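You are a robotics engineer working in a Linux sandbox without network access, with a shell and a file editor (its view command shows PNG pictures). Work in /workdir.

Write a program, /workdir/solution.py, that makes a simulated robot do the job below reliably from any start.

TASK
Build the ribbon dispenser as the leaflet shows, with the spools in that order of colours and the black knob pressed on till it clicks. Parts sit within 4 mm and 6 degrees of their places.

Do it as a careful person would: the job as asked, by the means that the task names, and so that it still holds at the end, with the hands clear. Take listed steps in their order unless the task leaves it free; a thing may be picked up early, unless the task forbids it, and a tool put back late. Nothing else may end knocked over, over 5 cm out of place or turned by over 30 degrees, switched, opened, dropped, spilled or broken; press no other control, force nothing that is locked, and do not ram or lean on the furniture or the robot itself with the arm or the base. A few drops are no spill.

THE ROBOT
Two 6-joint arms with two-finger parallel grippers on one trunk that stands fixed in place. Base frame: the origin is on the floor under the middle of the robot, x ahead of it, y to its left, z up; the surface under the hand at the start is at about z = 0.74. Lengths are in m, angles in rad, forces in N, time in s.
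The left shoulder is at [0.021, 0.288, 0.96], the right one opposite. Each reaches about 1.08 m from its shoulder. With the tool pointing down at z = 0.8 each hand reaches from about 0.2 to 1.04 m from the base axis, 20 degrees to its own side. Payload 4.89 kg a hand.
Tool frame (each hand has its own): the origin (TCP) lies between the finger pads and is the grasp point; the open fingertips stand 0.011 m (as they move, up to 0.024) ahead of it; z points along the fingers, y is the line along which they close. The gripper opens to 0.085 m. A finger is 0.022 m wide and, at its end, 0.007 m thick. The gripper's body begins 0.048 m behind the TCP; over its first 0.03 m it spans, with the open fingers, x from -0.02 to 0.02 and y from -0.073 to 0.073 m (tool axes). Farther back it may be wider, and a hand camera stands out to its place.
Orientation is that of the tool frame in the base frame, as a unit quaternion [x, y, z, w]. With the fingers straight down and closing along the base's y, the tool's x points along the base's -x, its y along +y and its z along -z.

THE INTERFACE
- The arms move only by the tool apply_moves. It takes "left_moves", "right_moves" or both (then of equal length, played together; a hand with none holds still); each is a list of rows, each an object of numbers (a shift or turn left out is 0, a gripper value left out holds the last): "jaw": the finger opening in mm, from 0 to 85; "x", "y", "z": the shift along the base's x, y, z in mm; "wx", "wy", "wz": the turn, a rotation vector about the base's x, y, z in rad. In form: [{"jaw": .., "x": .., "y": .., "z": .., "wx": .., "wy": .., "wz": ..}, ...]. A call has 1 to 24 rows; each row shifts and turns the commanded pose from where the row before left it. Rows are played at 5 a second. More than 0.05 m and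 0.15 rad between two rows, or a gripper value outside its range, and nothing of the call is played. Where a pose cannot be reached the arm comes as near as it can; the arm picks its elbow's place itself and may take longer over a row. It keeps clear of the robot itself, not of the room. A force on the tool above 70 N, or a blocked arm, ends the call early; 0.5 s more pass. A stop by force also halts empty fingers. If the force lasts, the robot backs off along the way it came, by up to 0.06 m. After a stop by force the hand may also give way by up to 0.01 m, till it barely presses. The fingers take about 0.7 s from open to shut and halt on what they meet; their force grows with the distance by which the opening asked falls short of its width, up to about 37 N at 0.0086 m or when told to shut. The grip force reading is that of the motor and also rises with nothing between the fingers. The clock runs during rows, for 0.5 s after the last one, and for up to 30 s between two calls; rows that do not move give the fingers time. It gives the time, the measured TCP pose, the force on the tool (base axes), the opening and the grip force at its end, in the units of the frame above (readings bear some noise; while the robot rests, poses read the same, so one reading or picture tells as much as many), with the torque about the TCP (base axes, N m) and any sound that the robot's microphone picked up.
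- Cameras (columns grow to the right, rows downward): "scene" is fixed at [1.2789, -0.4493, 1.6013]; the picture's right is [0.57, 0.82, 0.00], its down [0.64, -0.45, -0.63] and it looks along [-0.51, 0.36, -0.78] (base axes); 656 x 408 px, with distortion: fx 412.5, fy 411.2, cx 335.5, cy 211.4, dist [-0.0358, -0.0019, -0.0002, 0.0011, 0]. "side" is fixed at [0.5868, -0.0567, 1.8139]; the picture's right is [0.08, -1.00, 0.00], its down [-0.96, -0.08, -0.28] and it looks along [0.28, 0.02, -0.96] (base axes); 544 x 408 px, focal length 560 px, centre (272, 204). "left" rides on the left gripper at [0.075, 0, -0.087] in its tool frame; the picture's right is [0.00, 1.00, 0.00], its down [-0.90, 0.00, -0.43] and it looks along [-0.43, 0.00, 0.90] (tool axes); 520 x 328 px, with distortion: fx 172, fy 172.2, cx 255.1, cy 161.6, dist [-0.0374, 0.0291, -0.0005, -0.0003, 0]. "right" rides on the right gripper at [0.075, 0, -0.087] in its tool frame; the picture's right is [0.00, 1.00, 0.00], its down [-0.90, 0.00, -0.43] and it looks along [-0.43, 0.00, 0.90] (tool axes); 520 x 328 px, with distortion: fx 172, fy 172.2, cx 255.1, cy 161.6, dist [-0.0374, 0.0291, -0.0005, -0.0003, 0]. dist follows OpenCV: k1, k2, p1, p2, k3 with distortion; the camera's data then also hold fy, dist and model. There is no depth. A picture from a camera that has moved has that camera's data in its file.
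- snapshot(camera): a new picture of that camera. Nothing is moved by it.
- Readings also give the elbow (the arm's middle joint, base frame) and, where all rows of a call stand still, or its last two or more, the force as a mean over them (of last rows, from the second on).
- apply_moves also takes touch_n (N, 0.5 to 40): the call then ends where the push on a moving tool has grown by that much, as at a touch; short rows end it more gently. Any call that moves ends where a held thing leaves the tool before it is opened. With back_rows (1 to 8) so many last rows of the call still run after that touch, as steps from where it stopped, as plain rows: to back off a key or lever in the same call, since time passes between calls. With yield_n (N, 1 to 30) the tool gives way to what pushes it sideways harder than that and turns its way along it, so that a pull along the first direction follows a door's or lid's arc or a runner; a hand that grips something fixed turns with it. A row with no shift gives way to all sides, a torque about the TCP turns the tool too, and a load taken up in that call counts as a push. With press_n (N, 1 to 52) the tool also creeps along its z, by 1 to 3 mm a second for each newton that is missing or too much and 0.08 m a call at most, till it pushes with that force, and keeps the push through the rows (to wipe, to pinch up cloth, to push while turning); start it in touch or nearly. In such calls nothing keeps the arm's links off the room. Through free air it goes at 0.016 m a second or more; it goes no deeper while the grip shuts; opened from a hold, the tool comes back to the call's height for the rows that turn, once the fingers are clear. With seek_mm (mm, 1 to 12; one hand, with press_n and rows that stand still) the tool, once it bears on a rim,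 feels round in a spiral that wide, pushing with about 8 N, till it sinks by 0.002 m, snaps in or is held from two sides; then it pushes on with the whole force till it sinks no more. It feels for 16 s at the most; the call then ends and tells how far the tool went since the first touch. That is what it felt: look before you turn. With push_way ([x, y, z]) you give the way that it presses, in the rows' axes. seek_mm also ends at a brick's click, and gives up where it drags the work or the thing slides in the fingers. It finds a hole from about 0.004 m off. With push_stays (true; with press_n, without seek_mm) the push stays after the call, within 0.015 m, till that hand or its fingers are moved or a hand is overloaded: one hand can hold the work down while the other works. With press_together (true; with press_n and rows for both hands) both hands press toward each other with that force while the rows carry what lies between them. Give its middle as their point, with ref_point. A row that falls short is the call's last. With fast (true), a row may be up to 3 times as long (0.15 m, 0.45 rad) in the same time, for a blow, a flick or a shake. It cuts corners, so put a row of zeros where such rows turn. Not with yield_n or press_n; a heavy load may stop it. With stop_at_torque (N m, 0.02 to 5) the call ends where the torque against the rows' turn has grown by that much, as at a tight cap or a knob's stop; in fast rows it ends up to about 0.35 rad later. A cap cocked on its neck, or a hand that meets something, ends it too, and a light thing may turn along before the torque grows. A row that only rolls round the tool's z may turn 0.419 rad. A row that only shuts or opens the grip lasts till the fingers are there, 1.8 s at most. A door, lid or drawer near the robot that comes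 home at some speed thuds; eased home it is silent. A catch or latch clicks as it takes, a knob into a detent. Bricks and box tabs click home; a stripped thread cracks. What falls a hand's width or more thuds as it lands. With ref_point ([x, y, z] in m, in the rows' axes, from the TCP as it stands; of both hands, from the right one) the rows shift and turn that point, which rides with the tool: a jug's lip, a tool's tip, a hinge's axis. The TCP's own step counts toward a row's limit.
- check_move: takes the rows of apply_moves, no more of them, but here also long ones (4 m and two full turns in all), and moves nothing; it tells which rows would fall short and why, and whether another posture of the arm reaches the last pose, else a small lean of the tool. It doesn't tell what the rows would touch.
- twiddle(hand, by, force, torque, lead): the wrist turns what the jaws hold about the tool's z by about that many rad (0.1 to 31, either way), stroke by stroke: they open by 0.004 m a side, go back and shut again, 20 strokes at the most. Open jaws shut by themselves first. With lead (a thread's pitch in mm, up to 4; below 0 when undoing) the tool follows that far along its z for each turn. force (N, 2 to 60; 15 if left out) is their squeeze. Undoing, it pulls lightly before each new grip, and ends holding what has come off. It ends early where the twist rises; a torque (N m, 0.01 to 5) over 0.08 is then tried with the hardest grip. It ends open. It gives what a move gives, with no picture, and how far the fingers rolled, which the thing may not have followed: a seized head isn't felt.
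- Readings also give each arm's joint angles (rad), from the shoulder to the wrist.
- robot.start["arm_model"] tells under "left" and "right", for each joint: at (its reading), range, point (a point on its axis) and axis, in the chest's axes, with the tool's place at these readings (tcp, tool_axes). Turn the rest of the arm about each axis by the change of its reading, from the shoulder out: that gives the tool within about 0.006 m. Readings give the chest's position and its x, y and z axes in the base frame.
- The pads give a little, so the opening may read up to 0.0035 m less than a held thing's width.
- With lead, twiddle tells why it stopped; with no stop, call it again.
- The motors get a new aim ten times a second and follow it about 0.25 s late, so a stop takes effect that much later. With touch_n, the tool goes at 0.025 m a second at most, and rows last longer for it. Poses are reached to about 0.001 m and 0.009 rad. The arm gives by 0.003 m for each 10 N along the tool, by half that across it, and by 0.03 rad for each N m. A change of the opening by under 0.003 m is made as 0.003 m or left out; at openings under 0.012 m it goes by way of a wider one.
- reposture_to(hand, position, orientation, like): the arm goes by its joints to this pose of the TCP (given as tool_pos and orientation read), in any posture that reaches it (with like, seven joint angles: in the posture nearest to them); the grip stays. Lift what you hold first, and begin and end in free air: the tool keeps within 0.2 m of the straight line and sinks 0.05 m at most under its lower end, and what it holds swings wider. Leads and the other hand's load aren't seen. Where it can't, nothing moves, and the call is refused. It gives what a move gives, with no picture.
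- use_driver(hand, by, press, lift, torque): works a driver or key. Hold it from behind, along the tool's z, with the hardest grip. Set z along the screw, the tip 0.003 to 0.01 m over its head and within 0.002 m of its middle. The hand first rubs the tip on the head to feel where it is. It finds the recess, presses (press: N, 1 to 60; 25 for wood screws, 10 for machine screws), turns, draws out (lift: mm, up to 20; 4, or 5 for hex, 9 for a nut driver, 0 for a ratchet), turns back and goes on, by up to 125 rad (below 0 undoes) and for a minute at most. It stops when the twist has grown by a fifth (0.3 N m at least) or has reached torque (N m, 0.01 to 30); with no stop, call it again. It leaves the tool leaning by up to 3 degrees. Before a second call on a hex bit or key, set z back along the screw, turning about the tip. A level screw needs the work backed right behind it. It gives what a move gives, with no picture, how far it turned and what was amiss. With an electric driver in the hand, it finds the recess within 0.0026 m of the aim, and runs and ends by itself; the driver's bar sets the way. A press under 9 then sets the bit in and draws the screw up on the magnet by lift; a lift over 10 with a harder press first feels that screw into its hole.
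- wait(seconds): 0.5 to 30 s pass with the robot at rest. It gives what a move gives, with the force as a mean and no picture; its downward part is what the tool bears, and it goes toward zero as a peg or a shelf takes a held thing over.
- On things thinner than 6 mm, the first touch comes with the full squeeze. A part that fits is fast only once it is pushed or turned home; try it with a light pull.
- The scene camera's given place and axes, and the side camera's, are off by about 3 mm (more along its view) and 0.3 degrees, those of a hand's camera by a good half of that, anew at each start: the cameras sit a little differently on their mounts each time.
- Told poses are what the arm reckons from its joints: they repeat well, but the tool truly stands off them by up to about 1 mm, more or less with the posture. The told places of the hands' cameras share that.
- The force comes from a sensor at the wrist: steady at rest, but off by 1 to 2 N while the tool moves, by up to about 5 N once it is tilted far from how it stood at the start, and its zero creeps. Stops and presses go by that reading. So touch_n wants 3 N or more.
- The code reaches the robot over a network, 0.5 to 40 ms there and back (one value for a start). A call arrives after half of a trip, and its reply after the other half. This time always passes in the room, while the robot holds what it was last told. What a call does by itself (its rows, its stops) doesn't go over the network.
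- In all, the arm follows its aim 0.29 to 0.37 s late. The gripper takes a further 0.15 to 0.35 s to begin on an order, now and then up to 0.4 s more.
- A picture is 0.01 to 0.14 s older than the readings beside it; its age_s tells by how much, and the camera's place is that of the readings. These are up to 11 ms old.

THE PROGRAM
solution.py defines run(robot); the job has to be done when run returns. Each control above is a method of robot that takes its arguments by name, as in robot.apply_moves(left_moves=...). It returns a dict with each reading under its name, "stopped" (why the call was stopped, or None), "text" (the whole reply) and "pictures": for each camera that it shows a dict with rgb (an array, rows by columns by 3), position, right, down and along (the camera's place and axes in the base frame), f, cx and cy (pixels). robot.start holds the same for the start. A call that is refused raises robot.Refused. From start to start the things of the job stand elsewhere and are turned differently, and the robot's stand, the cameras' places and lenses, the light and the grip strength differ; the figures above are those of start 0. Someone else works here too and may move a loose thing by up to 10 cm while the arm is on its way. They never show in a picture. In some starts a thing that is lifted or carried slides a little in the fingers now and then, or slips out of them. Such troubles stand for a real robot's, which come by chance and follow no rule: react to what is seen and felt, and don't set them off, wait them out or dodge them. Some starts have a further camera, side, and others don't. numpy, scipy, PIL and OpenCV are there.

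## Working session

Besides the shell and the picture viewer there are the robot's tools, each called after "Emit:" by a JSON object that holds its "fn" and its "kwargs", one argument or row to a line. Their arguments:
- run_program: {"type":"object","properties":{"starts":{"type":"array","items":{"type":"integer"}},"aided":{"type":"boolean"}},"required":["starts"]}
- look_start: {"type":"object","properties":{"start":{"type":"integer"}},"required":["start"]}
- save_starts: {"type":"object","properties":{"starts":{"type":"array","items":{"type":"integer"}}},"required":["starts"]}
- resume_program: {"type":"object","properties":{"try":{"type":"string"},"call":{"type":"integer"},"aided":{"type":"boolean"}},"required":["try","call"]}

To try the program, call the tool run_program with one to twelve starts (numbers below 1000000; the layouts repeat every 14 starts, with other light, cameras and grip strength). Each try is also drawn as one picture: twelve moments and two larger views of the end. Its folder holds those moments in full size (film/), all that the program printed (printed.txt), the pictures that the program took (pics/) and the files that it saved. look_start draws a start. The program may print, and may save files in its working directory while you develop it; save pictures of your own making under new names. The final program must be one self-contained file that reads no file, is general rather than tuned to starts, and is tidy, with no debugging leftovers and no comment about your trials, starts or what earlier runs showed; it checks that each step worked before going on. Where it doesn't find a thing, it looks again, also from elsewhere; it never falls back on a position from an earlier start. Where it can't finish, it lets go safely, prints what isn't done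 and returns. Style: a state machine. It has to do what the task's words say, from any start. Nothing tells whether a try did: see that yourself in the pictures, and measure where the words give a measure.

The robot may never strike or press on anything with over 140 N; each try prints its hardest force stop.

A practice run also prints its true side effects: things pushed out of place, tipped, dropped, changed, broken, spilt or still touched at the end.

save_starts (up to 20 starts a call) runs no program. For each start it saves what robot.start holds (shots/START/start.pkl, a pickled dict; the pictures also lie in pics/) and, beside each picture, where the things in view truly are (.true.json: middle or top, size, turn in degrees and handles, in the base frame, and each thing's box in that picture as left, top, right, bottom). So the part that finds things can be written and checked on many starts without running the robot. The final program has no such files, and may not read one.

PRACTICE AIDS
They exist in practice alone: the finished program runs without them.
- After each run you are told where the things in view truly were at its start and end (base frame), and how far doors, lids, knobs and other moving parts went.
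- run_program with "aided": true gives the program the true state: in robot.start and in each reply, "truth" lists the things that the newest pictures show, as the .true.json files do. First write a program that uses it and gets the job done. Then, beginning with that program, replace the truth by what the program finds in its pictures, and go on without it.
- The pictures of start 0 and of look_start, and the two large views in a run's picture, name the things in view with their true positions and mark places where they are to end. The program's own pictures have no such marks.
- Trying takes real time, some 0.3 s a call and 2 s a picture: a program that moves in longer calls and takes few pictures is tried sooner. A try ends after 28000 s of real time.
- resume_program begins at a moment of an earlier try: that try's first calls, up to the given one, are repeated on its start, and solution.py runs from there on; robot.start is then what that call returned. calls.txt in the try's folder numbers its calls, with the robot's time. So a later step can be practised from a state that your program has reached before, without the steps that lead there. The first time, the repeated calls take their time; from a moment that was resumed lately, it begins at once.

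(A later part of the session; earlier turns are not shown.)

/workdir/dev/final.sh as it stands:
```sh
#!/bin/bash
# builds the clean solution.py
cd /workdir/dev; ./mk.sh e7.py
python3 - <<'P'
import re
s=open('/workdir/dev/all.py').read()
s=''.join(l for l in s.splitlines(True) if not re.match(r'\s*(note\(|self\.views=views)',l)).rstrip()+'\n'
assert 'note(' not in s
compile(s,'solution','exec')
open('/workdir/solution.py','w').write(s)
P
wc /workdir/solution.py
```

```bash
cd /workdir; for s in 56 59 61 62 65; do echo == $s; grep -E "PUT|closed base|choose|Trouble|trouble" runs/020_start$s/notes.txt | cut -c1-200 | head -20; done; cat dev/e7.py
```

```text
== 56
18/10 choose 10 right
36/11 closed base 48.0 [-1.3 -1.3 -0.4] [-0.2 -0.4  0. ] lean 0
43/13 choose 10 left
60/14 closed base 48.0 [ 0.9  1.  -0.8] [ 0.1 -0.3  0.3] lean 30
67/14 PUT [951.7 -16.4 760.9] -63
84/16 choose 10 left
99/16 closed base 48.0 [-2.3  3.1  0.3] [-1.   0.7 -0.8] lean 30
110/16 choose 10 left
119/17 closed base 48.0 [1.5 1.4 0.8] [ 0.1 -0.1 -0.5] lean 10
126/17 PUT [904.6   1.4 760.4] -45
141/19 choose 10 right
150/19 closed base 28.8 [-0.8 -0.1  0.9] [ 0.1 -0.   0.5] lean 20
159/21 choose 10 right
173/21 closed base 48.0 [-1.8 -2.3  1.2] [-0.3  0.3 -0.4] lean 30
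181/21 PUT [921.9 -36.5 757.4] -91
201/24 choose 10 right
212/24 closed base 29.1 [ 0.6  0.  -0.8] [-0.5  0.2  0.4] lean 19
219/25 choose 10 right
232/26 closed base 48.0 [-0.8 -1.5  1.2] [-0.4 -0.1  0.1] lean 20
239/26 PUT [909.8 -32.2 757.8] -90
== 59
18/9 choose 10 right
35/9 closed base 48.0 [ 1.1 -0.2  0.9] [-0.2 -0.8 -0.4] lean 0
43/10 choose 10 right
52/10 closed base 48.0 [ 1.5 -0.3  1.1] [ 0.9  0.4 -0. ] lean 10
59/10 PUT [900.1 -67.1 759.6] -90
79/13 choose 10 right
94/13 closed base 48.0 [-0.7 -0.2  1.4] [0.1 0.1 0.8] lean 20
== 61
19/10 choose 10 left
42/10 closed base 48.0 [-1.8  2.3  3.2] [ 0.5  0.3 -0.5] lean 0
49/11 choose 10 left
59/11 closed base 48.0 [ 1.5 -0.1 -0.6] [-0.1 -0.5 -0.2] lean 20
66/11 PUT [901.   47.  759.1] -88
82/13 choose 10 left
98/13 closed base 48.0 [-0.8  1.2  1. ] [-0.2 -0.3 -0.8] lean 21
105/15 choose 10 right
123/15 closed base 28.8 [-0.4 -1.9 -0.3] [-0.4  0.  -0.6] lean 9
130/15 PUT [904.2  -7.9 758.7] -86
152/18 choose 10 left
185/26 choose 10 left
207/27 closed base 48.0 [-2.   1.   4.1] [ 0.3 -0.8 -0.7] lean 0
213/29 choose 10 left
226/29 closed base 48.0 [ 2.  -0.6  1.5] [-0.1 -0.3 -0.7] lean 30
233/29 PUT [925.1  56.3 758.4] -90
251/32 choose 10 left
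268/32 closed base 28.8 [ 1.3 -1.4  0.6] [ 0.4  0.2 -1.4] lean 20
276/34 choose 10 right
294/34 closed base 28.8 [ 0.5 -2.3 -0.5] [-0.6  0.3 -0.4] lean 19
== 62
20/11 choose 10 left
45/11 closed base 47.9 [-1.4  0.9  3.2] [-0.6  0.5 -0.3] lean 20
52/12 choose 10 right
66/12 closed base 47.9 [-1.7 -0.1  2.4] [ 0.5  0.7 -1.3] lean 10
74/12 PUT [911.4 -14.6 756.6] 179
94/19 choose 10 right
110/19 closed base 47.9 [-0.4  2.1  2.2] [-1.3  0.3 -0.6] lean 10
120/20 choose 10 right
131/21 closed base 47.9 [-1.6  0.5  3.3] [ 0.  -0.2 -0.1] lean 20
138/21 PUT [902.5 -32.6 757.5] -90
159/23 choose 10 right
171/23 closed base 28.7 [0.2 2.7 2.6] [ 0.1  0.2 -0.8] lean 9
179/24 choose 10 right
191/24 closed base 47.9 [-1.3  0.2  2.8] [ 0.1 -0.7 -1.4] lean 20
198/25 PUT [900.2  -8.7 756.2] -90
217/27 choose 10 right
230/27 closed base 47.9 [2.6 3.1 3.1] [-0.1 -0.8 -0.1] lean 30
238/29 choose 10 left
253/29 closed base 47.9 [-3.2  0.3  3.2] [ 0.1  0.2 -0.2] lean 20
261/29 PUT [904.9  20.3 758.7] -90
== 65
20/11 choose 10 left
43/11 closed base 48.0 [-0.6  1.5  3.6] [-0.8  0.5 -0.2] lean 20
52/15 choose 10 right
71/16 closed base 29.3 [-2.2 -0.5  0.3] [ 0.1 -0.1  0.1] lean 30
79/16 PUT [964.8  -4.9 758.3] -90
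101/18 choose 10 right
113/18 closed base 29.3 [-0.4 -0.3  0.7] [-0.2  0.6 -0.4] lean 30
123/19 choose 10 right
134/20 closed base 48.0 [-0.6  0.6  2.9] [-0.4 -0.7  0.2] lean 20
142/20 PUT [901.1 -32.2 758.4] -90
162/21 choose 10 right
174/22 closed base 48.0 [0.1 0.1 1. ] [-0.5 -0.5  0.5] lean 20
182/22 choose 10 right
191/22 closed base 48.0 [-0.7  0.   3. ] [-0.1  0.1  0.4] lean 10
199/22 PUT [907.2 -73.8 758.7] -92
221/25 choose 10 right
234/25 closed base 48.0 [-0.4  1.4  0.5] [ 0.1 -0.5 -0.3] lean 20
242/26 choose 10 right
252/26 closed base 48.0 [-3.6 -0.9  5.3] [-0.6 -0.   0.4] lean 20
259/26 PUT [906.9 -55.6 758.5] -90
class Enough(BaseException): pass
_note=note
def note(*a):
    _note(*a)
    if sum('TROUBLE' in n for n in NOTES)>LIMIT or time.process_time()>900: raise Enough()
LIMIT=8
def run(robot):
    try: Job(robot).run()
    except Enough: print('dev limit')
    except Exception: print(traceback.format_exc()[-700:])
    finally: dump()
```

```bash
cd /workdir/dev; ./final.sh; sed -n 1,420p ../solution.py
```

```text
 1945 12170 98497 /workdir/solution.py
"""Builds the ribbon dispenser from its kit, as the leaflet shows.

The hand cameras find the parts by fitting their edge models. The base is slid to where both hands reach it and
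serves to calibrate the cameras. Each part is then taken, passed on or turned over if need be, measured in the
fingers, fitted by touch and checked by sight. Job is the state machine. Lengths are in mm.
"""
from collections import Counter
from copy import copy
from enum import Enum
from functools import cached_property, lru_cache, partial
from itertools import combinations, islice, product

import cv2
import numpy as np
from scipy.linalg import eigvalsh
from scipy.optimize import linear_sum_assignment
from scipy.spatial import ConvexHull
from scipy.spatial.transform import Rotation

X, Y, Z = np.eye(3)
rad = np.radians
DOWN = np.diag([-1.0, 1.0, -1.0])


# ---------------------------------------------------------------- poses (4 x 4, lengths in mm)

def unit(v):
    return np.asarray(v, float) / max(np.linalg.norm(v), 1e-9)


def turn(vector):
    return cv2.Rodrigues(np.asarray(vector, float))[0]


def turn_of(matrix):
    return cv2.Rodrigues(np.ascontiguousarray(matrix[:3, :3]))[0][:, 0]


def pose(place=(0, 0, 0), axes=np.eye(3)):
    out = np.eye(4)
    out[:3, :3], out[:3, 3] = axes, place
    return out


def inv(T):
    return pose(-T[:3, :3].T @ T[:3, 3], T[:3, :3].T)


def carry(T, points):
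    return np.asarray(points, float) @ T[:3, :3].T + T[:3, 3]


def shifted(T, by):
    return pose(T[:3, 3] + by, T[:3, :3])


def frame_zy(z, y):
    """Axes with this z, and y as near to the given one as can be."""
    z = unit(z)
    x = unit(np.cross(y, z))
    return np.stack([x, np.cross(z, x), z], 1)


def heading(angle):
    return np.array([np.cos(angle), np.sin(angle), 0.0])


def bearing(v):
    return np.arctan2(v[1], v[0])


def wrap(angle):
    return (angle + np.pi) % (2 * np.pi) - np.pi


def angle_between(a, b):
    return np.arccos(np.clip(unit(a) @ unit(b), -1, 1))


def gap(A, B):
    """Distance and angle between two poses."""
    return np.linalg.norm(A[:3, 3] - B[:3, 3]), np.linalg.norm(turn_of(A @ inv(B)))


def spread_directions(count):
    z = 1 - (2 * np.arange(count) + 1) / count
    return np.array([np.sqrt(1 - h * h) * heading(2.39996 * k) + h * Z for k, h in enumerate(z)])


SIGHTS = spread_directions(240)


# ---------------------------------------------------------------- shapes

class Shape:
    """Edges to look for in pictures, convex solids that hide them, and marks that show the thing's colour."""

    def __init__(self, marks=(), spacing=2.0):
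        self.marks, self.spacing = np.array(marks, float), spacing
        self.points, self.ways = np.zeros((0, 3)), np.zeros((0, 3))
        self.barrels, self.solids, self.radius = [], [], 0.0

    def edge(self, a, b):
        a, b = np.asarray(a, float), np.asarray(b, float)
        length = np.linalg.norm(b - a)
        count = max(1, int((length - 2) / self.spacing))
        margin = min(0.5, 1.2 / length)
        share = margin + (1 - 2 * margin) * (np.arange(count) + 0.5) / count
        self.points = np.vstack([self.points, a + share[:, None] * (b - a)])
        self.ways = np.vstack([self.ways, np.tile((b - a) / length, (count, 1))])

    def loop(self, corners):
        for a, b in zip(corners, np.roll(corners, -1, 0)):
            self.edge(a, b)

    def ring(self, middle, axis, radius):
        u, v, _ = frame_zy(axis, np.roll(axis, 1)).T
        at = np.linspace(0, 2 * np.pi, max(16, int(8 * radius / self.spacing)), endpoint=False)[:, None]
        self.points = np.vstack([self.points, middle + radius * (np.cos(at) * u + np.sin(at) * v)])
        self.ways = np.vstack([self.ways, np.cos(at) * v - np.sin(at) * u])

    def solid(self, corners):
        corners = np.asarray(corners, float)
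        planes = np.unique(ConvexHull(corners).equations.round(6), axis=0)
        self.solids.append((planes, corners))
        self.radius = max(self.radius, np.linalg.norm(corners, axis=1).max())

    def block(self, low, high):
        self.solid([(x, y, z) for x in (low[0], high[0]) for y in (low[1], high[1]) for z in (low[2], high[2])])

    def barrel(self, z0, z1, radius, rims=True):
        """A cylinder about z."""
        self.barrels.append((np.eye(4), z0, z1, radius))
        self.solid([radius * heading(a) + z * Z for a in np.arange(24) * np.pi / 12 for z in (z0, z1)])
        if rims:
            self.ring(z0 * Z, Z, radius)
            self.ring(z1 * Z, Z, radius)

    def add(self, shape, T):
        self.points = np.vstack([self.points, carry(T, shape.points)])
        self.ways = np.vstack([self.ways, shape.ways @ T[:3, :3].T])
        self.barrels += [(T @ at, *size) for at, *size in shape.barrels]
        for _, corners in shape.solids:
            self.solid(carry(T, corners))

    def outline(self, eye):
        """All edge points and their directions, with the barrels' contours as seen from the eye."""
        points, ways = [self.points], [self.ways]
        for T, z0, z1, radius in self.barrels:
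            seen_from = carry(inv(T), eye)
            reach = np.hypot(*seen_from[:2])
            if reach > 1.2 * radius:
                heights = np.linspace(z0 + 1.5, z1 - 1.5, max(2, int((z1 - z0) / self.spacing)))[:, None]
                for side in (-1, 1):
                    flank = radius * heading(bearing(seen_from) + side * np.arccos(radius / reach))
                    points.append(carry(T, flank + heights * Z))
                    ways.append(np.tile(T[:3, 2], (len(heights), 1)))
        return np.vstack(points), np.vstack(ways)

    @cached_property
    def aspects(self):
        """For each of the SIGHTS, an even sample of the edge points seen from there, and their directions."""
        samples = []
        for eye in 400 * SIGHTS:
            points, ways = self.outline(eye)
            seen = np.flatnonzero(~self.hides(eye, points, -0.4))
            seen = seen[np.linspace(0, len(seen) - 1, 56).astype(int)] if len(seen) else np.zeros(56, int)
            samples.append((points[seen], ways[seen]))
        return np.array(samples).swapaxes(0, 1)

    def distance(self, points):
        """About how far the nearest of the points lies outside the solids."""
        return min((points @ planes[:, :3].T + planes[:, 3]).max(1).min(initial=99) for planes, _ in self.solids)

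    def lowest(self, T):
        return min(carry(T, corners)[:, 2].min() for _, corners in self.solids)

    def hides(self, eye, points, grow):
        """Which of the points the solids, grown by that much, hide from the eye."""
        hidden, rays = np.zeros(len(points), bool), eye - points
        passing = points + rays * np.clip(-(points * rays).sum(1) / (rays * rays).sum(1), 0, 1)[:, None]
        near = np.flatnonzero(np.linalg.norm(passing, axis=1) < self.radius + 2 * abs(grow))
        for planes, _ in self.solids if len(near) else ():
            start = points[near] @ planes[:, :3].T + planes[:, 3] - grow
            slope = (eye @ planes[:, :3].T + planes[:, 3] - grow) - start
            cut = -start / np.where(np.abs(slope) < 1e-9, 1e-9, slope)
            enters = np.where(slope < 0, cut, 0).max(1).clip(0)
            leaves = np.where(slope >= 0, cut, 1).min(1).clip(None, 1)
            hidden[near] |= enters < leaves
        return hidden


# ---------------------------------------------------------------- the kit
# The base's frame lies on its top face: x along it to the right, y away from the ruler strip.

PLATE = np.array([96.0, 57.0, 20.0])      # half length, half width, thickness
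MORTISE = np.array([70.4, 0.7, 0.0])      # the middle of the right one
AXLE = np.array([0.0, 17.1, 26.3])        # the middle of the spindle's line
NOTCH = np.array([0.0, -29.2, 18.0])      # the middle of the guide bar
PITCH = 26.2                              # from spool to spool
RAILS = 24.2                              # half the width over the cradle's rails
LAST_PUSH = 57.0                          # how much of its way the spindle goes let go, guided by the bores
ALONG_AXLE = frame_zy(X, Y)
TABLE = 740.0
BOARD = 6.0                               # the thickness of the boards that the parts lie on
OVER_ALL = 88.0                           # the height above the table that clears the kit, built or not


def base_shape():
    shape = Shape(list(product((-85, -45, 0, 45, 85), (-35, -14, 50), (0,))))
    long, wide, thick = PLATE
    shape.block((-long, -wide, -thick), (long, wide, 0))
    shape.loop([(-long, -wide, 0), (long, -wide, 0), (long, wide, 0), (-long, wide, 0)])
    shape.loop([(-90.6, -44.9, 0.4), (90.6, -44.9, 0.4), (90.6, -56.6, 0.4), (-90.6, -56.6, 0.4)])
    for side in (-1, 1):
        shape.loop([MORTISE * [side, 1, 1] + (6.35 * a, 20.45 * b, 0) for a, b in ((-1, -1), (1, -1), (1, 1), (-1, 1))])
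        rail = [(AXLE[1] + side * y, z) for y, z in ((RAILS, 0), (RAILS, 7.8), (19.7, 7.8), (11, 0))]
        shape.solid([(x, y, z) for x in (-63.4, 63.4) for y, z in rail])
        for y, z in rail[:3]:
            shape.edge((-63.4, y, z), (63.4, y, z))
        for x in (-63.4, 63.4):
            shape.loop([(x, y, z) for y, z in rail])
    for x in PITCH * (np.arange(4) - 1.5):
        shape.block((x - 1.5, AXLE[1] - 20, 0), (x + 1.5, AXLE[1] + 20, 11))
        for side in (-1.5, 1.5):
            shape.edge((x + side, AXLE[1] - 20, 11), (x + side, AXLE[1] + 20, 11))
    return shape


def cheek_shape():
    """x runs through it, y from the hook to the back, z up from the shoulder over the tenon."""
    shape = Shape([(0, y, z) for y, z in ((-39, 18), (-33, 5), (-15, 8), (-14, 24), (0, 16), (0, 34), (16, 8), (16, 41),
                                          (35, 8), (34, 30), (-12, -7), (12, -7))])
    crown = [(-23.4, 24.5), (-3.9, 42.2), (10.3, 48.4), (23.3, 48.3), (36.2, 42.5), (43, 30.4)]
    rim = [(-20, 0), (-42.8, 0), (-42.8, 26), (-36.4, 26), (-36.4, 11.9), (-23.4, 11.9)] + crown + [(43, 0), (20, 0)]
    shape.solid([(x, y, z) for x in (-6, 6) for y, z in crown + [(43, 0), (-23.4, 0)]])
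    shape.block((-6, -20, -14), (6, 20, 1))
    shape.block((-6, -42.8, 0), (6, -22, 11.9))
    shape.block((-6, -42.8, 0), (6, -36.4, 26))
    for x in (-6, 6):
        for a, b in zip(rim, rim[1:]):
            shape.edge((x, *a), (x, *b))
        shape.ring(np.array([x, 16.3, 26.4]), X, 6.3)
    for y, z in rim[1:7] + rim[-2:-1]:
        shape.edge((-6, y, z), (6, y, z))
    return shape


def spool_shape():
    shape = Shape([20.5 * heading(k * np.pi / 8) for k in range(16)])
    shape.barrel(9.3, 11, 26)
    shape.barrel(-11, -9.3, 26)
    shape.barrel(-11, 11, 24.1, rims=False)
    shape.barrels = [(np.eye(4), -9.3, 9.3, 24.1)]      # only the ribbon between the flanges shows a contour
    for z, radius in product((-11, 11), (12, 7.4)):
        shape.ring(z * Z, Z, radius)
    return shape


def spindle_shape():
    """The head is at +z."""
    shape = Shape([z * Z for z in np.linspace(-82, 83, 12)])
    shape.barrel(-87, 76.4, 6, rims=False)
    shape.barrel(76.4, 90, 12)
    shape.ring(-90 * Z, Z, 3)
    return shape


def bar_shape():
    shape = Shape([z * Z for z in np.linspace(-75, 75, 12)])
    shape.barrel(-77.5, 77.5, 6, rims=False)
    shape.barrel(77.5, 81.2, 8.4)
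    shape.barrel(-81.2, -77.5, 8.4)
    return shape


def knob_shape():
    """The cap is at +z, the socket at -z."""
    shape = Shape(list(product((-5, 5), repeat=3)), 1.5)
    shape.barrel(-8, 6, 12.4)
    for low, high in (((12.4, 6), (9.4, 10)), ((11, -10), (12.4, -8))):
        shape.solid([r * heading(a) + z * Z for a in np.arange(24) * np.pi / 12 for r, z in (low, high)])
    for radius, z in ((9.4, 10), (11, -10), (6.1, -10), (5.9, -10)):
        shape.ring(z * Z, Z, radius)
    return shape


def on_leaflet(right, up):
    """A point of the printed sheet. The leaflet's frame is in the middle of its lower edge, y away from the reader."""
    return np.array([right, up * np.sin(rad(30)), up * np.cos(rad(30))])


def leaflet_shape():
    shape = Shape([on_leaflet(151.5 + right, up) for right in (-36, -18, 0, 18, 38) for up in (52, 72, 88)], 4)
    shape.solid([on_leaflet(right, up) + Y for right in (-210, 210) for up in (0, 305)]
                + [(right, 193, 0) for right in (-210, 210)])
    shape.loop([on_leaflet(*at) for at in ((106, 40), (197, 40), (197, 94), (106, 94))])
    shape.loop([on_leaflet(*at) for at in ((-210, 2), (210, 2), (210, 300), (-210, 300))])
    shape.edge(on_leaflet(-202, 143), on_leaflet(202, 143))
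    for right in (-101.3, 0, 101.3):
        shape.edge(on_leaflet(right, 10), on_leaflet(right, 275))
    return shape


def tip_ahead(width):
    """How far the fingertips stand ahead of the tool's origin at this opening."""
    return np.sqrt(57.5 ** 2 - (width / 2 - 5.7) ** 2) - 33


@lru_cache(None)
def gripper_shape(width, camera=True):
    shape = Shape()
    half, tip = width / 2, tip_ahead(width)
    links = ((11.5, ((half, tip), (half + 8, tip), (half, tip - 38), (half + 16, tip - 38))),
             (14, ((half + 2, tip - 36), (half + 16, tip - 34), (half + 32, tip - 58), (half + 26, tip - 68),
                   (half + 1, tip - 50))),
             (20, ((half + 1, tip - 39), (half + 14, tip - 42), (6, -78), (20, -82))),
             (14, ((half + 20, tip - 58), (half + 32, tip - 58), (28, -85), (66, -92))))
    for side in (-1, 1):
        for depth, profile in links:
            shape.solid([(x, side * y, z) for x in (-depth, depth) for y, z in profile])
    body = ((20, -63), (37, -85), (42, -240))
    shape.solid([(side * x, y, z) for side in (-1, 1) for y in (-36, 36) for x, z in body])
    if camera:
        shape.block((60, -17, -122), (105, 17, -87))
    return shape


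@lru_cache(None)
def gripper_cloud(width):
    points = np.array([a + s * (b - a) for _, corners in gripper_shape(width).solids
                       for a, b in combinations(corners, 2) for s in np.linspace(0, 1, 9)])
    return points[np.unique((points / 3).round(), axis=0, return_index=True)[1]]


# ---------------------------------------------------------------- ways to hold the parts

def pinch(tips, way, closing, width):
    """The tool's pose with the fingertips, shut to this width, on either side of that point."""
    return pose(np.asarray(tips) - unit(way) * tip_ahead(width), frame_zy(way, closing))


def backed(T, by):
    return shifted(T, -by * T[:3, 2])


def lean_of(T):
    """Degrees between the fingers and straight down."""
    return np.degrees(np.arccos(np.clip(-T[2, 2], -1, 1)))


class Grasp:
    """Tool poses in a part's frame: one, or for a round part the same one all around its axis."""

    def __init__(self, cost, tool, width, turns=1):
        self.cost, self.width, self.opening = cost, width, width + 16
        self.tools = [pose(axes=turn(Z * 2 * np.pi * k / turns)) @ tool for k in range(turns)]

    def narrowed(self):
        """The same with the fingers opened less, for tight places."""
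        twin = copy(self)
        twin.opening -= 8
        return twin


def round_grasps(width, ends, table):
    """Across a barrel. A row of the table: cost, degrees between fingers and axis, and where the
    fingertips' leading corner is along the axis and beyond it."""
    for end, (cost, tilt, lead, beyond), side in product(ends, table, (1, -1)):
        cos, sin = np.cos(rad(tilt)), np.sin(rad(tilt))
        tips = end * lead * Z + beyond * X + 11 * (cos * X - end * sin * Z)
        if tilt or side > 0:
            yield Grasp(cost, pinch(tips, end * cos * Z + sin * X, side * Y, width), width, 24)


def base_grasps():
    """Over the cradle's rails, or over its two middle dividers."""
    holds = [(0, 0, Y, 48), (8, 40, Y, 48), (8, -40, Y, 48), (15, 0, X, PITCH + 3)]
    grasps = []
    for (cost, x, closing, width), side, lean in product(holds, (1, -1), rad(range(-40, 41, 10))):
        tips = (x, AXLE[1], 1.5 + 11 * abs(np.sin(lean)))
        grasps.append(Grasp(cost, pinch(tips, turn(closing * lean) @ -Z, side * closing, width), width))
    return grasps


def cheek_grasps():
    grasps = []
    for side, angle in product((1, -1), range(0, 360, 12)):
        way = turn(X * rad(angle)) @ -Z
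        for cost, y, z in ((0, 6, 21), (8, -13, 13), (8, 31, 15)):
            grasps.append(Grasp(cost + 10 * (side > 0), pinch((0, y, z), way, side * X, 12), 12))
    for side, face, lean, (cost, depth) in product((1, -1), (1, -1), (0, 14, -14, 27, -27), ((0, 4.2), (25, 0.5))):
        tips = (face * (depth - 11 * abs(np.sin(rad(lean)))), 12, 17.2)
        grasps.append(Grasp(cost + abs(lean) / 2, pinch(tips, turn(Z * rad(lean)) @ X * face, side * Z, 62.4), 62.4))
    return grasps


def spool_grasps():
    ends = [(cost, tilt, lead, beyond) for cost, lead in ((0, 8), (3, 3))
            for tilt, beyond in ((0, -11), (12, -7), (25, -5), (42, -2))]
    return list(round_grasps(52, (1, -1), ends + [(0, 90, 11, 9), (1, 90, 9.3, 9), (6, 65, 10, 3)]))


def spindle_grasps():
    head = [(0, 90, -79.6, 8), (4, 90, -79.6, 4.5), (6, 72, -79.6, 4)]
    shaft = [(0, 90, 0, 4), (3, 90, 45, 4), (6, 90, 70, 4), (6, 90, -35, 4), (8, 65, 0, -2)]
    return list(round_grasps(24, (-1,), head)) + list(round_grasps(12, (-1,), shaft))


def bar_grasps():
    return list(round_grasps(12, (1, -1), [(0, 90, 11, 5.5), (4, 70, 11, -0.5), (8, 90, 48, 5.5), (10, 55, 11, -5.5)]))


def knob_grasps():
    ends = [(cost, tilt, lead, beyond) for cost, lead in ((0, 7.8), (12, 2.5))
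            for tilt, beyond in ((0, -11), (12, -7), (25, -5), (45, -5.5))]
    return list(round_grasps(25, (1, -1), ends + [(0, 65, 7.5, 2), (0, 90, 7, 8), (4, 90, 7, 4)]))


# ---------------------------------------------------------------- pictures and edge fitting
```

```bash
cd /workdir/dev; cp ../solution.py old/final_b.py; sed -n 420,900p ../solution.py
```

```text
# ---------------------------------------------------------------- pictures and edge fitting

class View:
    """A picture with its camera. A hand camera's place is corrected by the mount found for it."""

    def __init__(self, picture, mount=None, blockers=()):
        self.rgb = np.ascontiguousarray(picture["rgb"])
        self.told = pose(np.asarray(picture["position"]) * 1e3, Rotation.from_matrix(
            np.stack([picture["right"], picture["down"], picture["along"]], 1)).as_matrix())
        self.focal = np.array([picture["f"], picture.get("fy", picture["f"])])
        self.centre = np.array([picture["cx"], picture["cy"]])
        self.dist = np.array(picture.get("dist", np.zeros(5)), float)
        self.mount = np.eye(4) if mount is None else mount
        self.blockers = list(blockers)
        self.tone = cv2.GaussianBlur(self.rgb.astype(np.float32), (0, 0), 0.6)

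    @property
    def camera(self):
        return self.told @ self.mount

    def pixels(self, points):
        """Where points of the base frame show; far outside the picture if they are behind the camera."""
        local = carry(inv(self.camera), points)
        depth = np.maximum(local[..., 2], 1e-3)
        x, y = np.clip(local[..., 0] / depth, -4, 4), np.clip(local[..., 1] / depth, -4, 4)
        k1, k2, p1, p2, k3 = self.dist
        r2 = np.minimum(x * x + y * y, 4.0)
        bend = 1 + r2 * (k1 + r2 * (k2 + r2 * k3))
        flat = np.stack([x * bend + 2 * p1 * x * y + p2 * (r2 + 2 * x * x),
                         y * bend + 2 * p2 * x * y + p1 * (r2 + 2 * y * y)], -1)
        return np.where(local[..., 2:] > 5, flat * self.focal + self.centre, -1e4)

    def inside(self, pixels, margin=3):
        return ((pixels > margin) & (pixels < np.array(self.rgb.shape[1::-1]) - 1 - margin)).all(-1)

    def sample(self, image, pixels):
        pixels = pixels.astype(np.float32)
        return cv2.remap(image, pixels[..., 0], pixels[..., 1], cv2.INTER_LINEAR, borderMode=cv2.BORDER_REPLICATE)

    def shows(self, points, grow=4):
        """Which of the points are in the picture and not behind a gripper."""
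        return self.inside(self.pixels(points)) & ~self.hidden(points, grow=grow)

    def at(self, image, points):
        return self.sample(image, self.pixels(points)[None])[0]

    def under(self, image, points):
        """The pixels nearest to where the points show."""
        column, row = np.clip(self.pixels(points), 0, np.array(self.rgb.shape[1::-1]) - 1).round().astype(int).T
        return image[row, column]

    @cached_property
    def colour(self):
        """Per pixel the logarithms of red / green, blue / green and brightness, relative to the table top."""
        grid = np.array(list(product(range(660, 960, 10), range(-500, 500, 10), (TABLE,))))
        grid = grid[self.shows(grid)]
        seen = 4 + (self.at(self.tone, grid) if len(grid) > 40 else self.tone[::8, ::8].reshape(-1, 3))
        seen = seen[seen.mean(1) >= np.median(seen.mean(1))]
        vivid = seen.max(1) / seen.min(1)
        log = np.log((self.tone + 4) / np.median(seen[vivid <= np.median(vivid)], 0)).astype(np.float32)
        return np.dstack([log[..., 0] - log[..., 1], log[..., 2] - log[..., 1], log.mean(2)])

    @cached_property
    def clear(self):
        """1 for the pixels that no gripper covers."""
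        rows, columns = np.mgrid[0:self.rgb.shape[0]:4, 0:self.rgb.shape[1]:4]
        lens = np.array([[self.focal[0], 0, self.centre[0]], [0, self.focal[1], self.centre[1]], [0, 0, 1]])
        flat = cv2.undistortPoints(np.dstack([columns, rows]).reshape(-1, 1, 2) + 1.5, lens, self.dist)[:, 0]
        covered = self.hidden(carry(self.camera, 600 * np.c_[flat, np.ones(len(flat))]), grow=3).reshape(rows.shape)
        clear = cv2.resize((~covered).astype(np.float32), self.rgb.shape[1::-1], interpolation=cv2.INTER_NEAREST)
        return np.pad(clear[2:-2, 2:-2], 2)

    @cached_property
    def edges(self):
        """For eight directions, how much each pixel speaks for or against an edge that runs that way."""
        smooth = cv2.GaussianBlur(self.colour, (0, 0), 0.7) * np.float32([1.2, 1.2, 1])
        dx, dy = (cv2.Sobel(smooth, cv2.CV_32F, k, 1 - k) / 8 for k in (1, 0))
        xx, yy, xy = (dx * dx).sum(2), (dy * dy).sum(2), (dx * dy).sum(2)
        power, across = np.hypot(xx - yy, 2 * xy), np.arctan2(2 * xy, xx - yy) / 2
        strength = power / (power + 0.03 ** 2)
        maps = np.array([cv2.GaussianBlur(cv2.dilate(strength * np.sin(across - np.float32(k * np.pi / 8)) ** 8,
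                                                     np.ones((3, 3))), (0, 0), 0.7) for k in range(8)])
        return (maps - cv2.blur(maps.mean(0), (15, 15)) - 0.15) * self.clear

    def hidden(self, points, others=(), grow=1.5):
        eye = self.camera[:3, 3]
        out = np.zeros(len(points), bool)
        for shape, T in list(self.blockers) + list(others):
            back = inv(T)
            out |= shape.hides(carry(back, eye), carry(back, points), grow)
        return out

    def visible_edges(self, shape, T, others=()):
        """The shape's edge points (and their directions) that nothing hides, in its own frame."""
        eye = carry(inv(T), self.camera[:3, 3])
        points, ways = shape.outline(eye)
        keep = self.inside(self.pixels(carry(T, points))) & ~shape.hides(eye, points, -0.4)
        points, ways = points[keep], ways[keep]
        keep = ~self.hidden(carry(T, points)) & ~self.hidden(carry(T, points), others, 0.3)
        return points[keep], ways[keep]

    def match(self, points, ways, reach):
        """For each edge point: the image normal, the way to the best edge along it, and that edge's strength."""
        at = self.pixels(points)
        along = self.pixels(points + 0.5 * ways) - at
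        along /= np.maximum(np.linalg.norm(along, axis=1, keepdims=True), 1e-6)
        normal = along[:, ::-1] * [1, -1]
        steps = np.arange(-reach - 1.5, reach + 1.51, 0.5)
        line = at[:, None] + steps[:, None] * normal[:, None]
        profile = sum(self.sample(self.tone, line + k * along[:, None]) for k in (-1, 0, 1)) / 3
        slope = profile[:, 3:] - profile[:, :-3]
        grey = slope.mean(2, keepdims=True)
        strength = np.sqrt((grey[..., 0] ** 2 + 1.5 * ((slope - grey) ** 2).sum(2)))
        offsets = (steps[3:] + steps[:-3])[1:-1] / 2
        before, here, after = strength[:, :-2], strength[:, 1:-1], strength[:, 2:]
        contrast = here / ((profile[:, 3:] + profile[:, :-3]).mean(2)[:, 1:-1] / 2 + 25)
        merit = np.where((here >= before) & (here > after),
                         np.minimum(contrast, 0.25) * np.exp(-0.5 * (offsets / reach) ** 2), 0)
        row, best = np.arange(len(at)), merit.argmax(1)
        b, h, a = before[row, best], here[row, best], after[row, best]
        fine = 0.25 * (b - a) / np.minimum(b - 2 * h + a, -1e-6)
        return normal, offsets[best] + fine.clip(-0.3, 0.3), (merit[row, best] > 0) * contrast[row, best]


class Fit:
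    """A shape's pose fitted to the edges in some views; with free_mount also the mount of their camera.

    slack is how far (mm, rad; along `axes` and about them at `pivot`) the pose may lie from the guess. share is
    the part of the edges that match, and weakest the same for those that fix the least supported direction."""

    def __init__(self, shape, guess, views, slack, reaches=(5, 3, 2, 1.5), others=(), axes=np.eye(3),
                 pivot=None, free_mount=False):
        self.pose = guess.copy()
        pivot = guess[:3, 3] if pivot is None else pivot
        hinge = carry(inv(guess), pivot)
        spin = np.kron(np.eye(2), axes)
        prior = np.zeros((12, 12))
        prior[:6, :6] = spin @ np.diag(1 / np.square(slack)) @ spin.T
        prior[6:, 6:] = np.diag(1 / np.square([2, 2, 2, .004, .004, .004]))
        size = 12 if free_mount else 6
        for reach in reaches:
            edges = [view.visible_edges(shape, self.pose, others) for view in views]
            for _ in range(3):
                about, mount = carry(self.pose, hinge), views[0].mount
                rows, misses, weights = self._terms(views, edges, reach, about)
                off = np.r_[about - pivot, turn_of(self.pose @ inv(guess)),
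                            mount[:3, 3], turn_of(mount)]
                normal = ((rows.T * weights) @ rows + prior)[:size, :size]
                step = np.linalg.solve(normal, ((rows.T * weights) @ misses - prior @ off)[:size])
                self.pose = pose(about + step[:3], turn(step[3:6])) @ shifted(self.pose, -about)
                if free_mount:
                    mount[:] = mount @ pose(step[6:9], turn(step[9:]))
        rows, misses, _ = self._terms(views, edges, 2, pivot)
        good, pulls = (np.abs(misses) < 0.8) & (self.strength > 0.045), rows[:, :3]
        self.count, self.tried = int(good.sum()), len(good)
        self.share = self.count / max(self.tried, 1)
        self.last_share = good[-len(edges[-1][0]):].mean() if len(edges[-1][0]) > 40 else self.share
        self.weakest = eigvalsh(pulls[good].T @ pulls[good] + self.share * np.eye(3), pulls.T @ pulls + np.eye(3))[0]

    def _terms(self, views, edges, reach, about):
        rows, misses, strengths = [np.zeros((0, 12))], [np.zeros(0)], [np.zeros(0)]
        for view, (points, ways) in zip(views, edges):
            if len(points):
                points, ways = carry(self.pose, points), ways @ self.pose[:3, :3].T
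                normal, miss, strength = view.match(points, ways, reach)
                at = view.pixels(points)
                pull = np.stack([((view.pixels(points + 0.1 * e) - at) * normal).sum(1) * 10 for e in (X, Y, Z)], 1)
                local, lens = pull @ view.camera[:3, :3], carry(inv(view.camera), points)
                rows.append(np.hstack([pull, np.cross(points - about, pull),
                                       -local, -np.cross(lens, local)]))
                misses.append(miss)
                strengths.append(strength)
        misses, self.strength = np.concatenate(misses), np.concatenate(strengths)
        trust = np.clip((self.strength - 0.025) / 0.12, 0, 1)
        return np.vstack(rows), misses, trust / (1 + (misses / (0.3 * reach)) ** 2)


# ---------------------------------------------------------------- the arms

class Trouble(Exception):
    """A step did not come off; the state machine looks again and retries."""


class Hand:
    """One arm: its readings, its kinematics and its moves."""

    def __init__(self, rig, name):
        self.rig, self.name = rig, name
        start = rig.reading
        model, real = start["arm_model"][name], [0, 1, 3, 4, 5, 6]
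        chest = pose(np.array(start["chest position"]) * 1e3, np.array(start["chest axes"]).T)
        self.rest = np.array(model["at"])[real]
        self.limits = np.array(model["range"])[real]
        self.pivots = carry(chest, np.array(model["point"])[real] * 1e3)
        self.axes = np.array([unit(chest[:3, :3] @ a) for a in np.array(model["axis"])[real]])
        tool_axes = Rotation.from_matrix(np.array(model["tool_axes"]).T).as_matrix()
        self.rest_tool = chest @ pose(np.array(model["tcp"]) * 1e3, tool_axes)
        self.side = np.sign(self.pivots[0, 1])
        self.mount = np.eye(4)
        self.aim = self.tool
        self.pressed = False      # after a press the aim lies somewhat off the tool, till it moves freely again
        self.held = self.grip = self.other = None
        self.slipped = False
        self.wall = -np.inf       # the y that no part of the arm may pass

    @property
    def tool(self):
        reading = self.rig.reading
        return pose(np.array(reading[self.name + "_tool_pos"]) * 1e3,
                    Rotation.from_quat(reading[self.name + "_orientation"]).as_matrix())

    @property
    def width(self):
        return self.rig.reading[self.name + "_grip_width"] * 1e3

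    @property
    def force(self):
        return np.array(self.rig.reading[self.name + "_contact_force"])

    def outward(self, point):
        """The level direction from the shoulder to the point."""
        return heading(bearing(point - self.pivots[0]))

    def forward(self, joints):
        """The tool's pose, and each joint's point and axis, at these angles."""
        T, points, axes = np.eye(4), [], []
        for point, axis, angle in zip(self.pivots, self.axes, joints - self.rest):
            points.append(carry(T, point))
            axes.append(T[:3, :3] @ axis)
            R = turn(axis * angle)
            T = T @ pose(point - R @ point, R)
        return T @ self.rest_tool, np.array(points), np.array(axes)

    def solve(self, goal):
        """Joint angles for the pose in the arm's usual posture, and whether they reach it."""
        joints = self.rest.copy()
        for _ in range(40):
            T, points, axes = self.forward(joints)
            miss = np.r_[(goal[:3, 3] - T[:3, 3]) / 300, turn_of(goal @ inv(T))]
            if np.abs(miss).max() < 1e-4:
                break
            roll = miss[3:] @ axes[5]
            if abs(roll) > 0.5:
                joints[5] += roll
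                continue
            J = np.hstack([np.cross(axes, T[:3, 3] - points) / 300, axes]).T
            step = J.T @ np.linalg.solve(J @ J.T + 1e-4 * np.eye(6), miss)
            joints += step * min(1, 0.4 / np.abs(step).max())
            joints[2], joints[4] = max(joints[2], 0.05), np.clip(joints[4], 0.05, 3.0)
        joints[5] = wrap(joints[5])
        return joints, np.abs(miss).max() < 1e-3

    def reaches(self, *goals):
        for goal in goals:
            joints, solved = self.solve(goal)
            inside = (joints > self.limits[:, 0] + 0.15).all() and (joints < self.limits[:, 1] - 0.15).all()
            rightmost = min(self.forward(joints)[1][2:, 1].min() - 55, carry(goal, gripper_cloud(85))[:, 1].min())
            if not (solved and inside and rightmost > self.wall and joints[2] > 0.3 and 0.25 < joints[4] < 2.8):
                return False
        return True

    def play(self, rows, **options):
        """Plays rows, and tells why they were stopped, if they were."""
        self.rig.call("apply_moves", **{self.name + "_moves": rows}, **options)
        stopped = self.rig.reading["stopped"]
        if "out of reach" in self.rig.reading["text"]:
            stopped = "out of reach"
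        if self.held and (self.width < 5 or "left the tool" in (stopped or "")):
            stopped, self.slipped = "the %s has slipped out" % self.held.name, True
        if stopped or "press_n" in options:
            self.aim, self.pressed = self.tool, not stopped
            return stopped
        for row in rows:
            shift, spin = ([row.get(k, 0.0) for k in keys] for keys in ("xyz", ("wx", "wy", "wz")))
            self.aim = pose(self.aim[:3, 3] + shift, turn(spin) @ self.aim[:3, :3])
        return None

    def rows_to(self, goal, step):
        """A straight line for the tool; its turn follows the joints, so that the wrist stays in its range."""
        first, last = self.solve(self.aim)[0], self.solve(goal)[0]
        by_joints = gap(self.aim, goal)[1] > 0.5 or abs(last[5] - first[5]) > 1
        spin = turn_of(goal @ inv(self.aim))
        count = max(1, int(np.ceil(max(gap(self.aim, goal)[0] / step, np.linalg.norm(spin) / 0.14))))
        while True:
            shares = np.arange(1, count) / count
            between = [self.forward(first + s * (last - first))[0][:3, :3] if by_joints
                       else turn(s * spin) @ self.aim[:3, :3] for s in shares]
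            chain = [self.aim[:3, :3]] + between + [goal[:3, :3]]
            spins = [turn_of(b @ a.T) for a, b in zip(chain, chain[1:])]
            if max(map(np.linalg.norm, spins)) < 0.145:
                break
            count += 1
            if count > 90:
                raise Trouble("no way for the %s hand to turn" % self.name)
        shift = (goal[:3, 3] - self.aim[:3, 3]) / count
        return [dict(zip(("x", "y", "z", "wx", "wy", "wz"), map(float, np.r_[shift, w]))) for w in spins]

    def go(self, *goals, step=40, jaw=None, touch=None):
        """Moves through the poses. With touch (N) it tells whether something stopped it; else a stop is trouble."""
        rows, start = [], self.aim
        try:
            for goal in goals:
                rows += self.rows_to(goal, step)
                self.aim = goal
        finally:
            self.aim = start
        if jaw is not None:
            rows[0]["jaw"] = float(jaw)
        for first in range(0, len(rows), 24):
            stopped = self.play(rows[first:first + 24], **({"touch_n": touch} if touch else {}))
            if stopped and touch and "as much as was asked" in stopped:
                return True
            if stopped:
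                raise Trouble("%s hand: %s" % (self.name, stopped))
        if self.pressed and np.linalg.norm(self.force) < 3:
            self.aim, self.pressed = self.tool, False
        return False

    def settle(self, goal, point=(0, 0, 0), axes=(1, 1, 1), within=0.3):
        """Trims a move in free air until, along these axes, this point of the tool is where the goal has it."""
        for _ in range(6):
            miss = (carry(goal, point) - carry(self.tool, point)) * axes
            if np.linalg.norm(miss) < within:
                break
            self.go(shifted(self.aim, 0.6 * miss))

    def jaw(self, width):
        self.play([{"jaw": float(width)}])


# ---------------------------------------------------------------- finding things

SIGHT_RANGE = 480.0       # farther than this a hand camera shows too little


def looks_like(kind, colour):
    """Which of the colours (as in View.colour) a thing of this kind can have."""
    red, blue, light = np.moveaxis(colour, -1, 0)
    vivid, hue = np.hypot(red, blue), np.degrees(np.arctan2(-blue, red))
    if kind == "table":
        return (vivid < 0.11) & (light > -0.42)
    if kind == "knob":
        return (vivid < 0.22) & (light < -0.3)
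    if kind == "spool":
        pale_pink = (vivid > 0.13) & (hue > -75) & (hue < 0) & (light > -0.3)
        return pale_pink | ((vivid > 0.27) & ((hue < 25) | (hue > 71)))
    if kind in ("leaflet", "vivid"):
        return vivid > 0.17
    return (vivid > 0.16) & (hue > 28) & (hue < (100 if kind == "bar" else 78))


def stances(kind, shape, anyhow):
    """The poses, over the origin, in which a thing may lie: as it rests on a flat top, or else leaning anyhow."""
    def slopes(*degrees):
        return [turn(Y * rad(angle)) @ Z for angle in degrees]
    ups, step, supports = {
        "base": ([Z], 3, (0,)),
        "leaflet": ([Z], 2, (0,)),
        "cheek": ([Z, X, -X, Y, -Y, -Z], 6, (0, BOARD)),
        "spool": (slopes(0, 12, 90), 15, (0, BOARD)),
        "knob": (slopes(0, 20, 90, 180), 20, (0, BOARD)),
        "spindle": (slopes(89), 3, (0, BOARD + 1)),
        "bar": (slopes(90), 3, (0, BOARD, 11))}[kind]
    if anyhow and kind not in ("base", "leaflet"):
        ups, step, supports = {
            "cheek": (spread_directions(110), 12, (0, BOARD, 20)),
            "spool": (slopes(*range(0, 91, 15)), 15, (0, 6, 13, 21, 29, 38, 47, 56, 66)),
            "knob": (slopes(*range(0, 181, 30)), 30, (0, 6, 13, 20, 28)),
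            "spindle": (slopes(*range(62, 120, 4)), 4, (0, BOARD, 20, 60)),
            "bar": (slopes(*range(62, 91, 4)), 4, (0, BOARD, 20, 35, 55, 72))}[kind]
    poses = []
    for up in ups:
        upright = frame_zy(up, Y if abs(up[1]) < 0.9 else Z).T
        symmetric = kind in ("spool", "knob") and abs(up[2]) > 0.999
        for yaw in (0,) if symmetric else range(-130, -49, step) if kind == "leaflet" else range(0, 360, step):
            T = pose(axes=turn(Z * rad(yaw)) @ upright)
            T = shifted(T, -carry(T, shape.marks.mean(0)) * [1, 1, 0] - shape.lowest(T) * Z)
            poses += [shifted(T, (TABLE + support) * Z) for support in supports]
    return np.array(poses)


def likely_places(kind, poses, shape, views, others):
    """The places over which, at the height of some pose, most of the views show the kind's colour."""
    step = 3 if kind in ("knob", "spindle", "bar") else 4
    nearest, farthest = (900, 1300) if kind == "leaflet" else (table_front(views) + 50 * (kind == "base"), 1150)
    places = np.array(list(product(range(nearest, farthest, step), range(-680, 600, step), (0,))), float)
    span, least = {"spool": (46, 0.3), "base": (30, 0.6), "leaflet": (30, 0.3)}.get(kind, (8, 0.7))
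    masks = [cv2.blur(looks_like("vivid" if kind == "base" else kind, view.colour).astype(np.float32),
                      (int(span * view.focal[0] / (view.camera[2, 3] - TABLE)) | 1,) * 2) for view in views]
    likely = np.zeros(len(places), bool)
    for height in 8 * np.unique(((poses[:, 2, :3] @ shape.marks.mean(0) + poses[:, 2, 3]) / 8).round()):
        points, votes = places + height * Z, np.zeros((3, len(places)))
        for view, mask in zip(views, masks):
            looks = view.under(view.clear, points) * (np.linalg.norm(points - view.camera[:3, 3], axis=1) < SIGHT_RANGE)
            vote = looks * np.stack([view.under(mask, points) > least, looks, looks])
            tinted = np.flatnonzero(vote[0])
            vote[:2, tinted[view.hidden(points[tinted], others, 0)]] = 0
            votes += vote
        likely |= (votes[0] > 0.6 * votes[1]) & (votes[2] > (kind not in ("base", "leaflet")))
    return places[likely]


def evidence(kind, view, others):
    """The view's edge maps, less the edges of known things, and a map of the kind's colour, in one flat array."""
    known = np.zeros(view.rgb.shape[:2], np.uint8)
    for shape, T in others:
        column, row = view.pixels(carry(T, view.visible_edges(shape, T)[0])).round().astype(int).T
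        known[row, column] = 1
    known = cv2.dilate(known, cv2.getStructuringElement(cv2.MORPH_ELLIPSE, (5, 5)))
    colour = (3 * looks_like(kind, view.colour) - 2.4) * view.clear
    return np.float32([*np.where(known, np.minimum(view.edges, 0), view.edges), colour]).ravel()


def guesses(kind, shape, views, others, poses, places):
    """Tries all poses at all places, and yields those in free space that the nearest views favour most."""
    maps, found, told = {view: evidence(kind, view, others) for view in views}, [], []
    for tile in np.unique(places // 40, axis=0):
        spots = places[(places // 40 == tile).all(1)]
        nearest = sorted(views, key=lambda view: np.linalg.norm(view.camera[:3, 3] - spots[0] - TABLE * Z))[:4]
        for batch in np.array_split(poses, 1 + len(poses) // 400):
            scores = sum(template_scores(shape, batch, spots, view, maps[view]) for view in nearest)
            for k in np.argsort(-scores.max(0))[:12]:
                found.append((scores[:, k].max(), shifted(batch[k], spots[scores[:, k].argmax()])))
    for score, T in sorted(found, key=lambda entry: -entry[0]):
        if score > 0 and not any(alike(kind, T, other) for other in told) and not overlaps(shape, T, others):
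            told.append(T)
            yield T


def alike(kind, A, B):
    along = A[:3, 2] @ B[:3, 2]
    turned = (gap(A, B)[1] > 0.45 if kind in ("base", "cheek", "leaflet")
              else (abs(along) if kind in ("spool", "bar") else along) < 0.9)
    return gap(A, B)[0] < (25 if kind in ("spindle", "bar", "base", "leaflet") else 10) and not turned


def template_scores(shape, poses, spots, view, maps):
    """What one view says for each of the poses, shifted to each of the spots (which lie close together)."""
    middle, eye = spots.mean(0), view.camera[:3, 3]
    axes, origins = poses[:, :3, :3], poses[:, :3, 3] + middle
    if not view.inside(view.pixels(origins[:1] + axes[0] @ shape.marks.mean(0)), -30)[0]:
        return np.zeros((len(spots), len(poses)), np.float32)
    aspect = (np.einsum("nij,ni->nj", axes, eye - origins) @ SIGHTS.T).argmax(1)
    points, ways = (local[aspect] @ axes.swapaxes(1, 2) for local in shape.aspects)
    points = np.hstack([points, shape.marks @ axes.swapaxes(1, 2)]) + origins[:, None]
    at = view.pixels(points)
    along = view.pixels(points[:, :ways.shape[1]] + ways) - at[:, :ways.shape[1]]
    layer = np.full(at.shape[:2], 8, np.int32)
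    layer[:, :ways.shape[1]] = (np.arctan2(along[..., 1], along[..., 0]) * 8 / np.pi).round() % 8
    linear = np.float32([at + 0.5, view.pixels(points + X) - at, view.pixels(points + Y) - at]).reshape(3, -1, 2)
    offsets = np.float32(np.c_[np.ones(len(spots)), (spots - middle)[:, :2]])
    height, width = view.rgb.shape[:2]
    column, row = (np.clip(offsets @ linear[..., k], 0, size - 1).astype(np.int32)
                   for k, size in enumerate((width, height)))
    scores = maps.take((layer.ravel() * height + row) * width + column).reshape(len(spots), *layer.shape).sum(2)
    return scores * min(1, 330 / np.linalg.norm(eye - origins[0])) ** 2


def colours_at(points, views, others=()):
    """The colours that the views show at these points."""
    return np.vstack([view.at(view.colour, points)[view.shows(points) & ~view.hidden(points, others)]
                      for view in views])


def tint(kind, colours):
    """About what share of the colours suit the kind."""
    return (looks_like(kind, colours).sum() + 2) / (len(colours) + 2)


class Sighting(Fit):
    """A fit of a thing of some kind near a guess, judged also by its colour."""

    def __init__(self, kind, shape, guess, views, others, reaches):
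        views = [view for view in views if gap(view.camera, guess)[0] < SIGHT_RANGE + shape.radius] or views
        slack = (5, 5, 1, .004, .004, .06) if kind in ("base", "leaflet") else (5, 5, 3, .1, .1, .1)
        super().__init__(shape, guess, views, slack, reaches, others)
        colours = colours_at(carry(self.pose, shape.marks), views, others)
        fitting = looks_like(kind, colours)
        self.colour = np.median(colours[fitting, :2], 0) if fitting.any() else None
        self.tint = tint(kind, colours)
        self.merit = (self.count - 0.4 * self.tried) * self.tint
```

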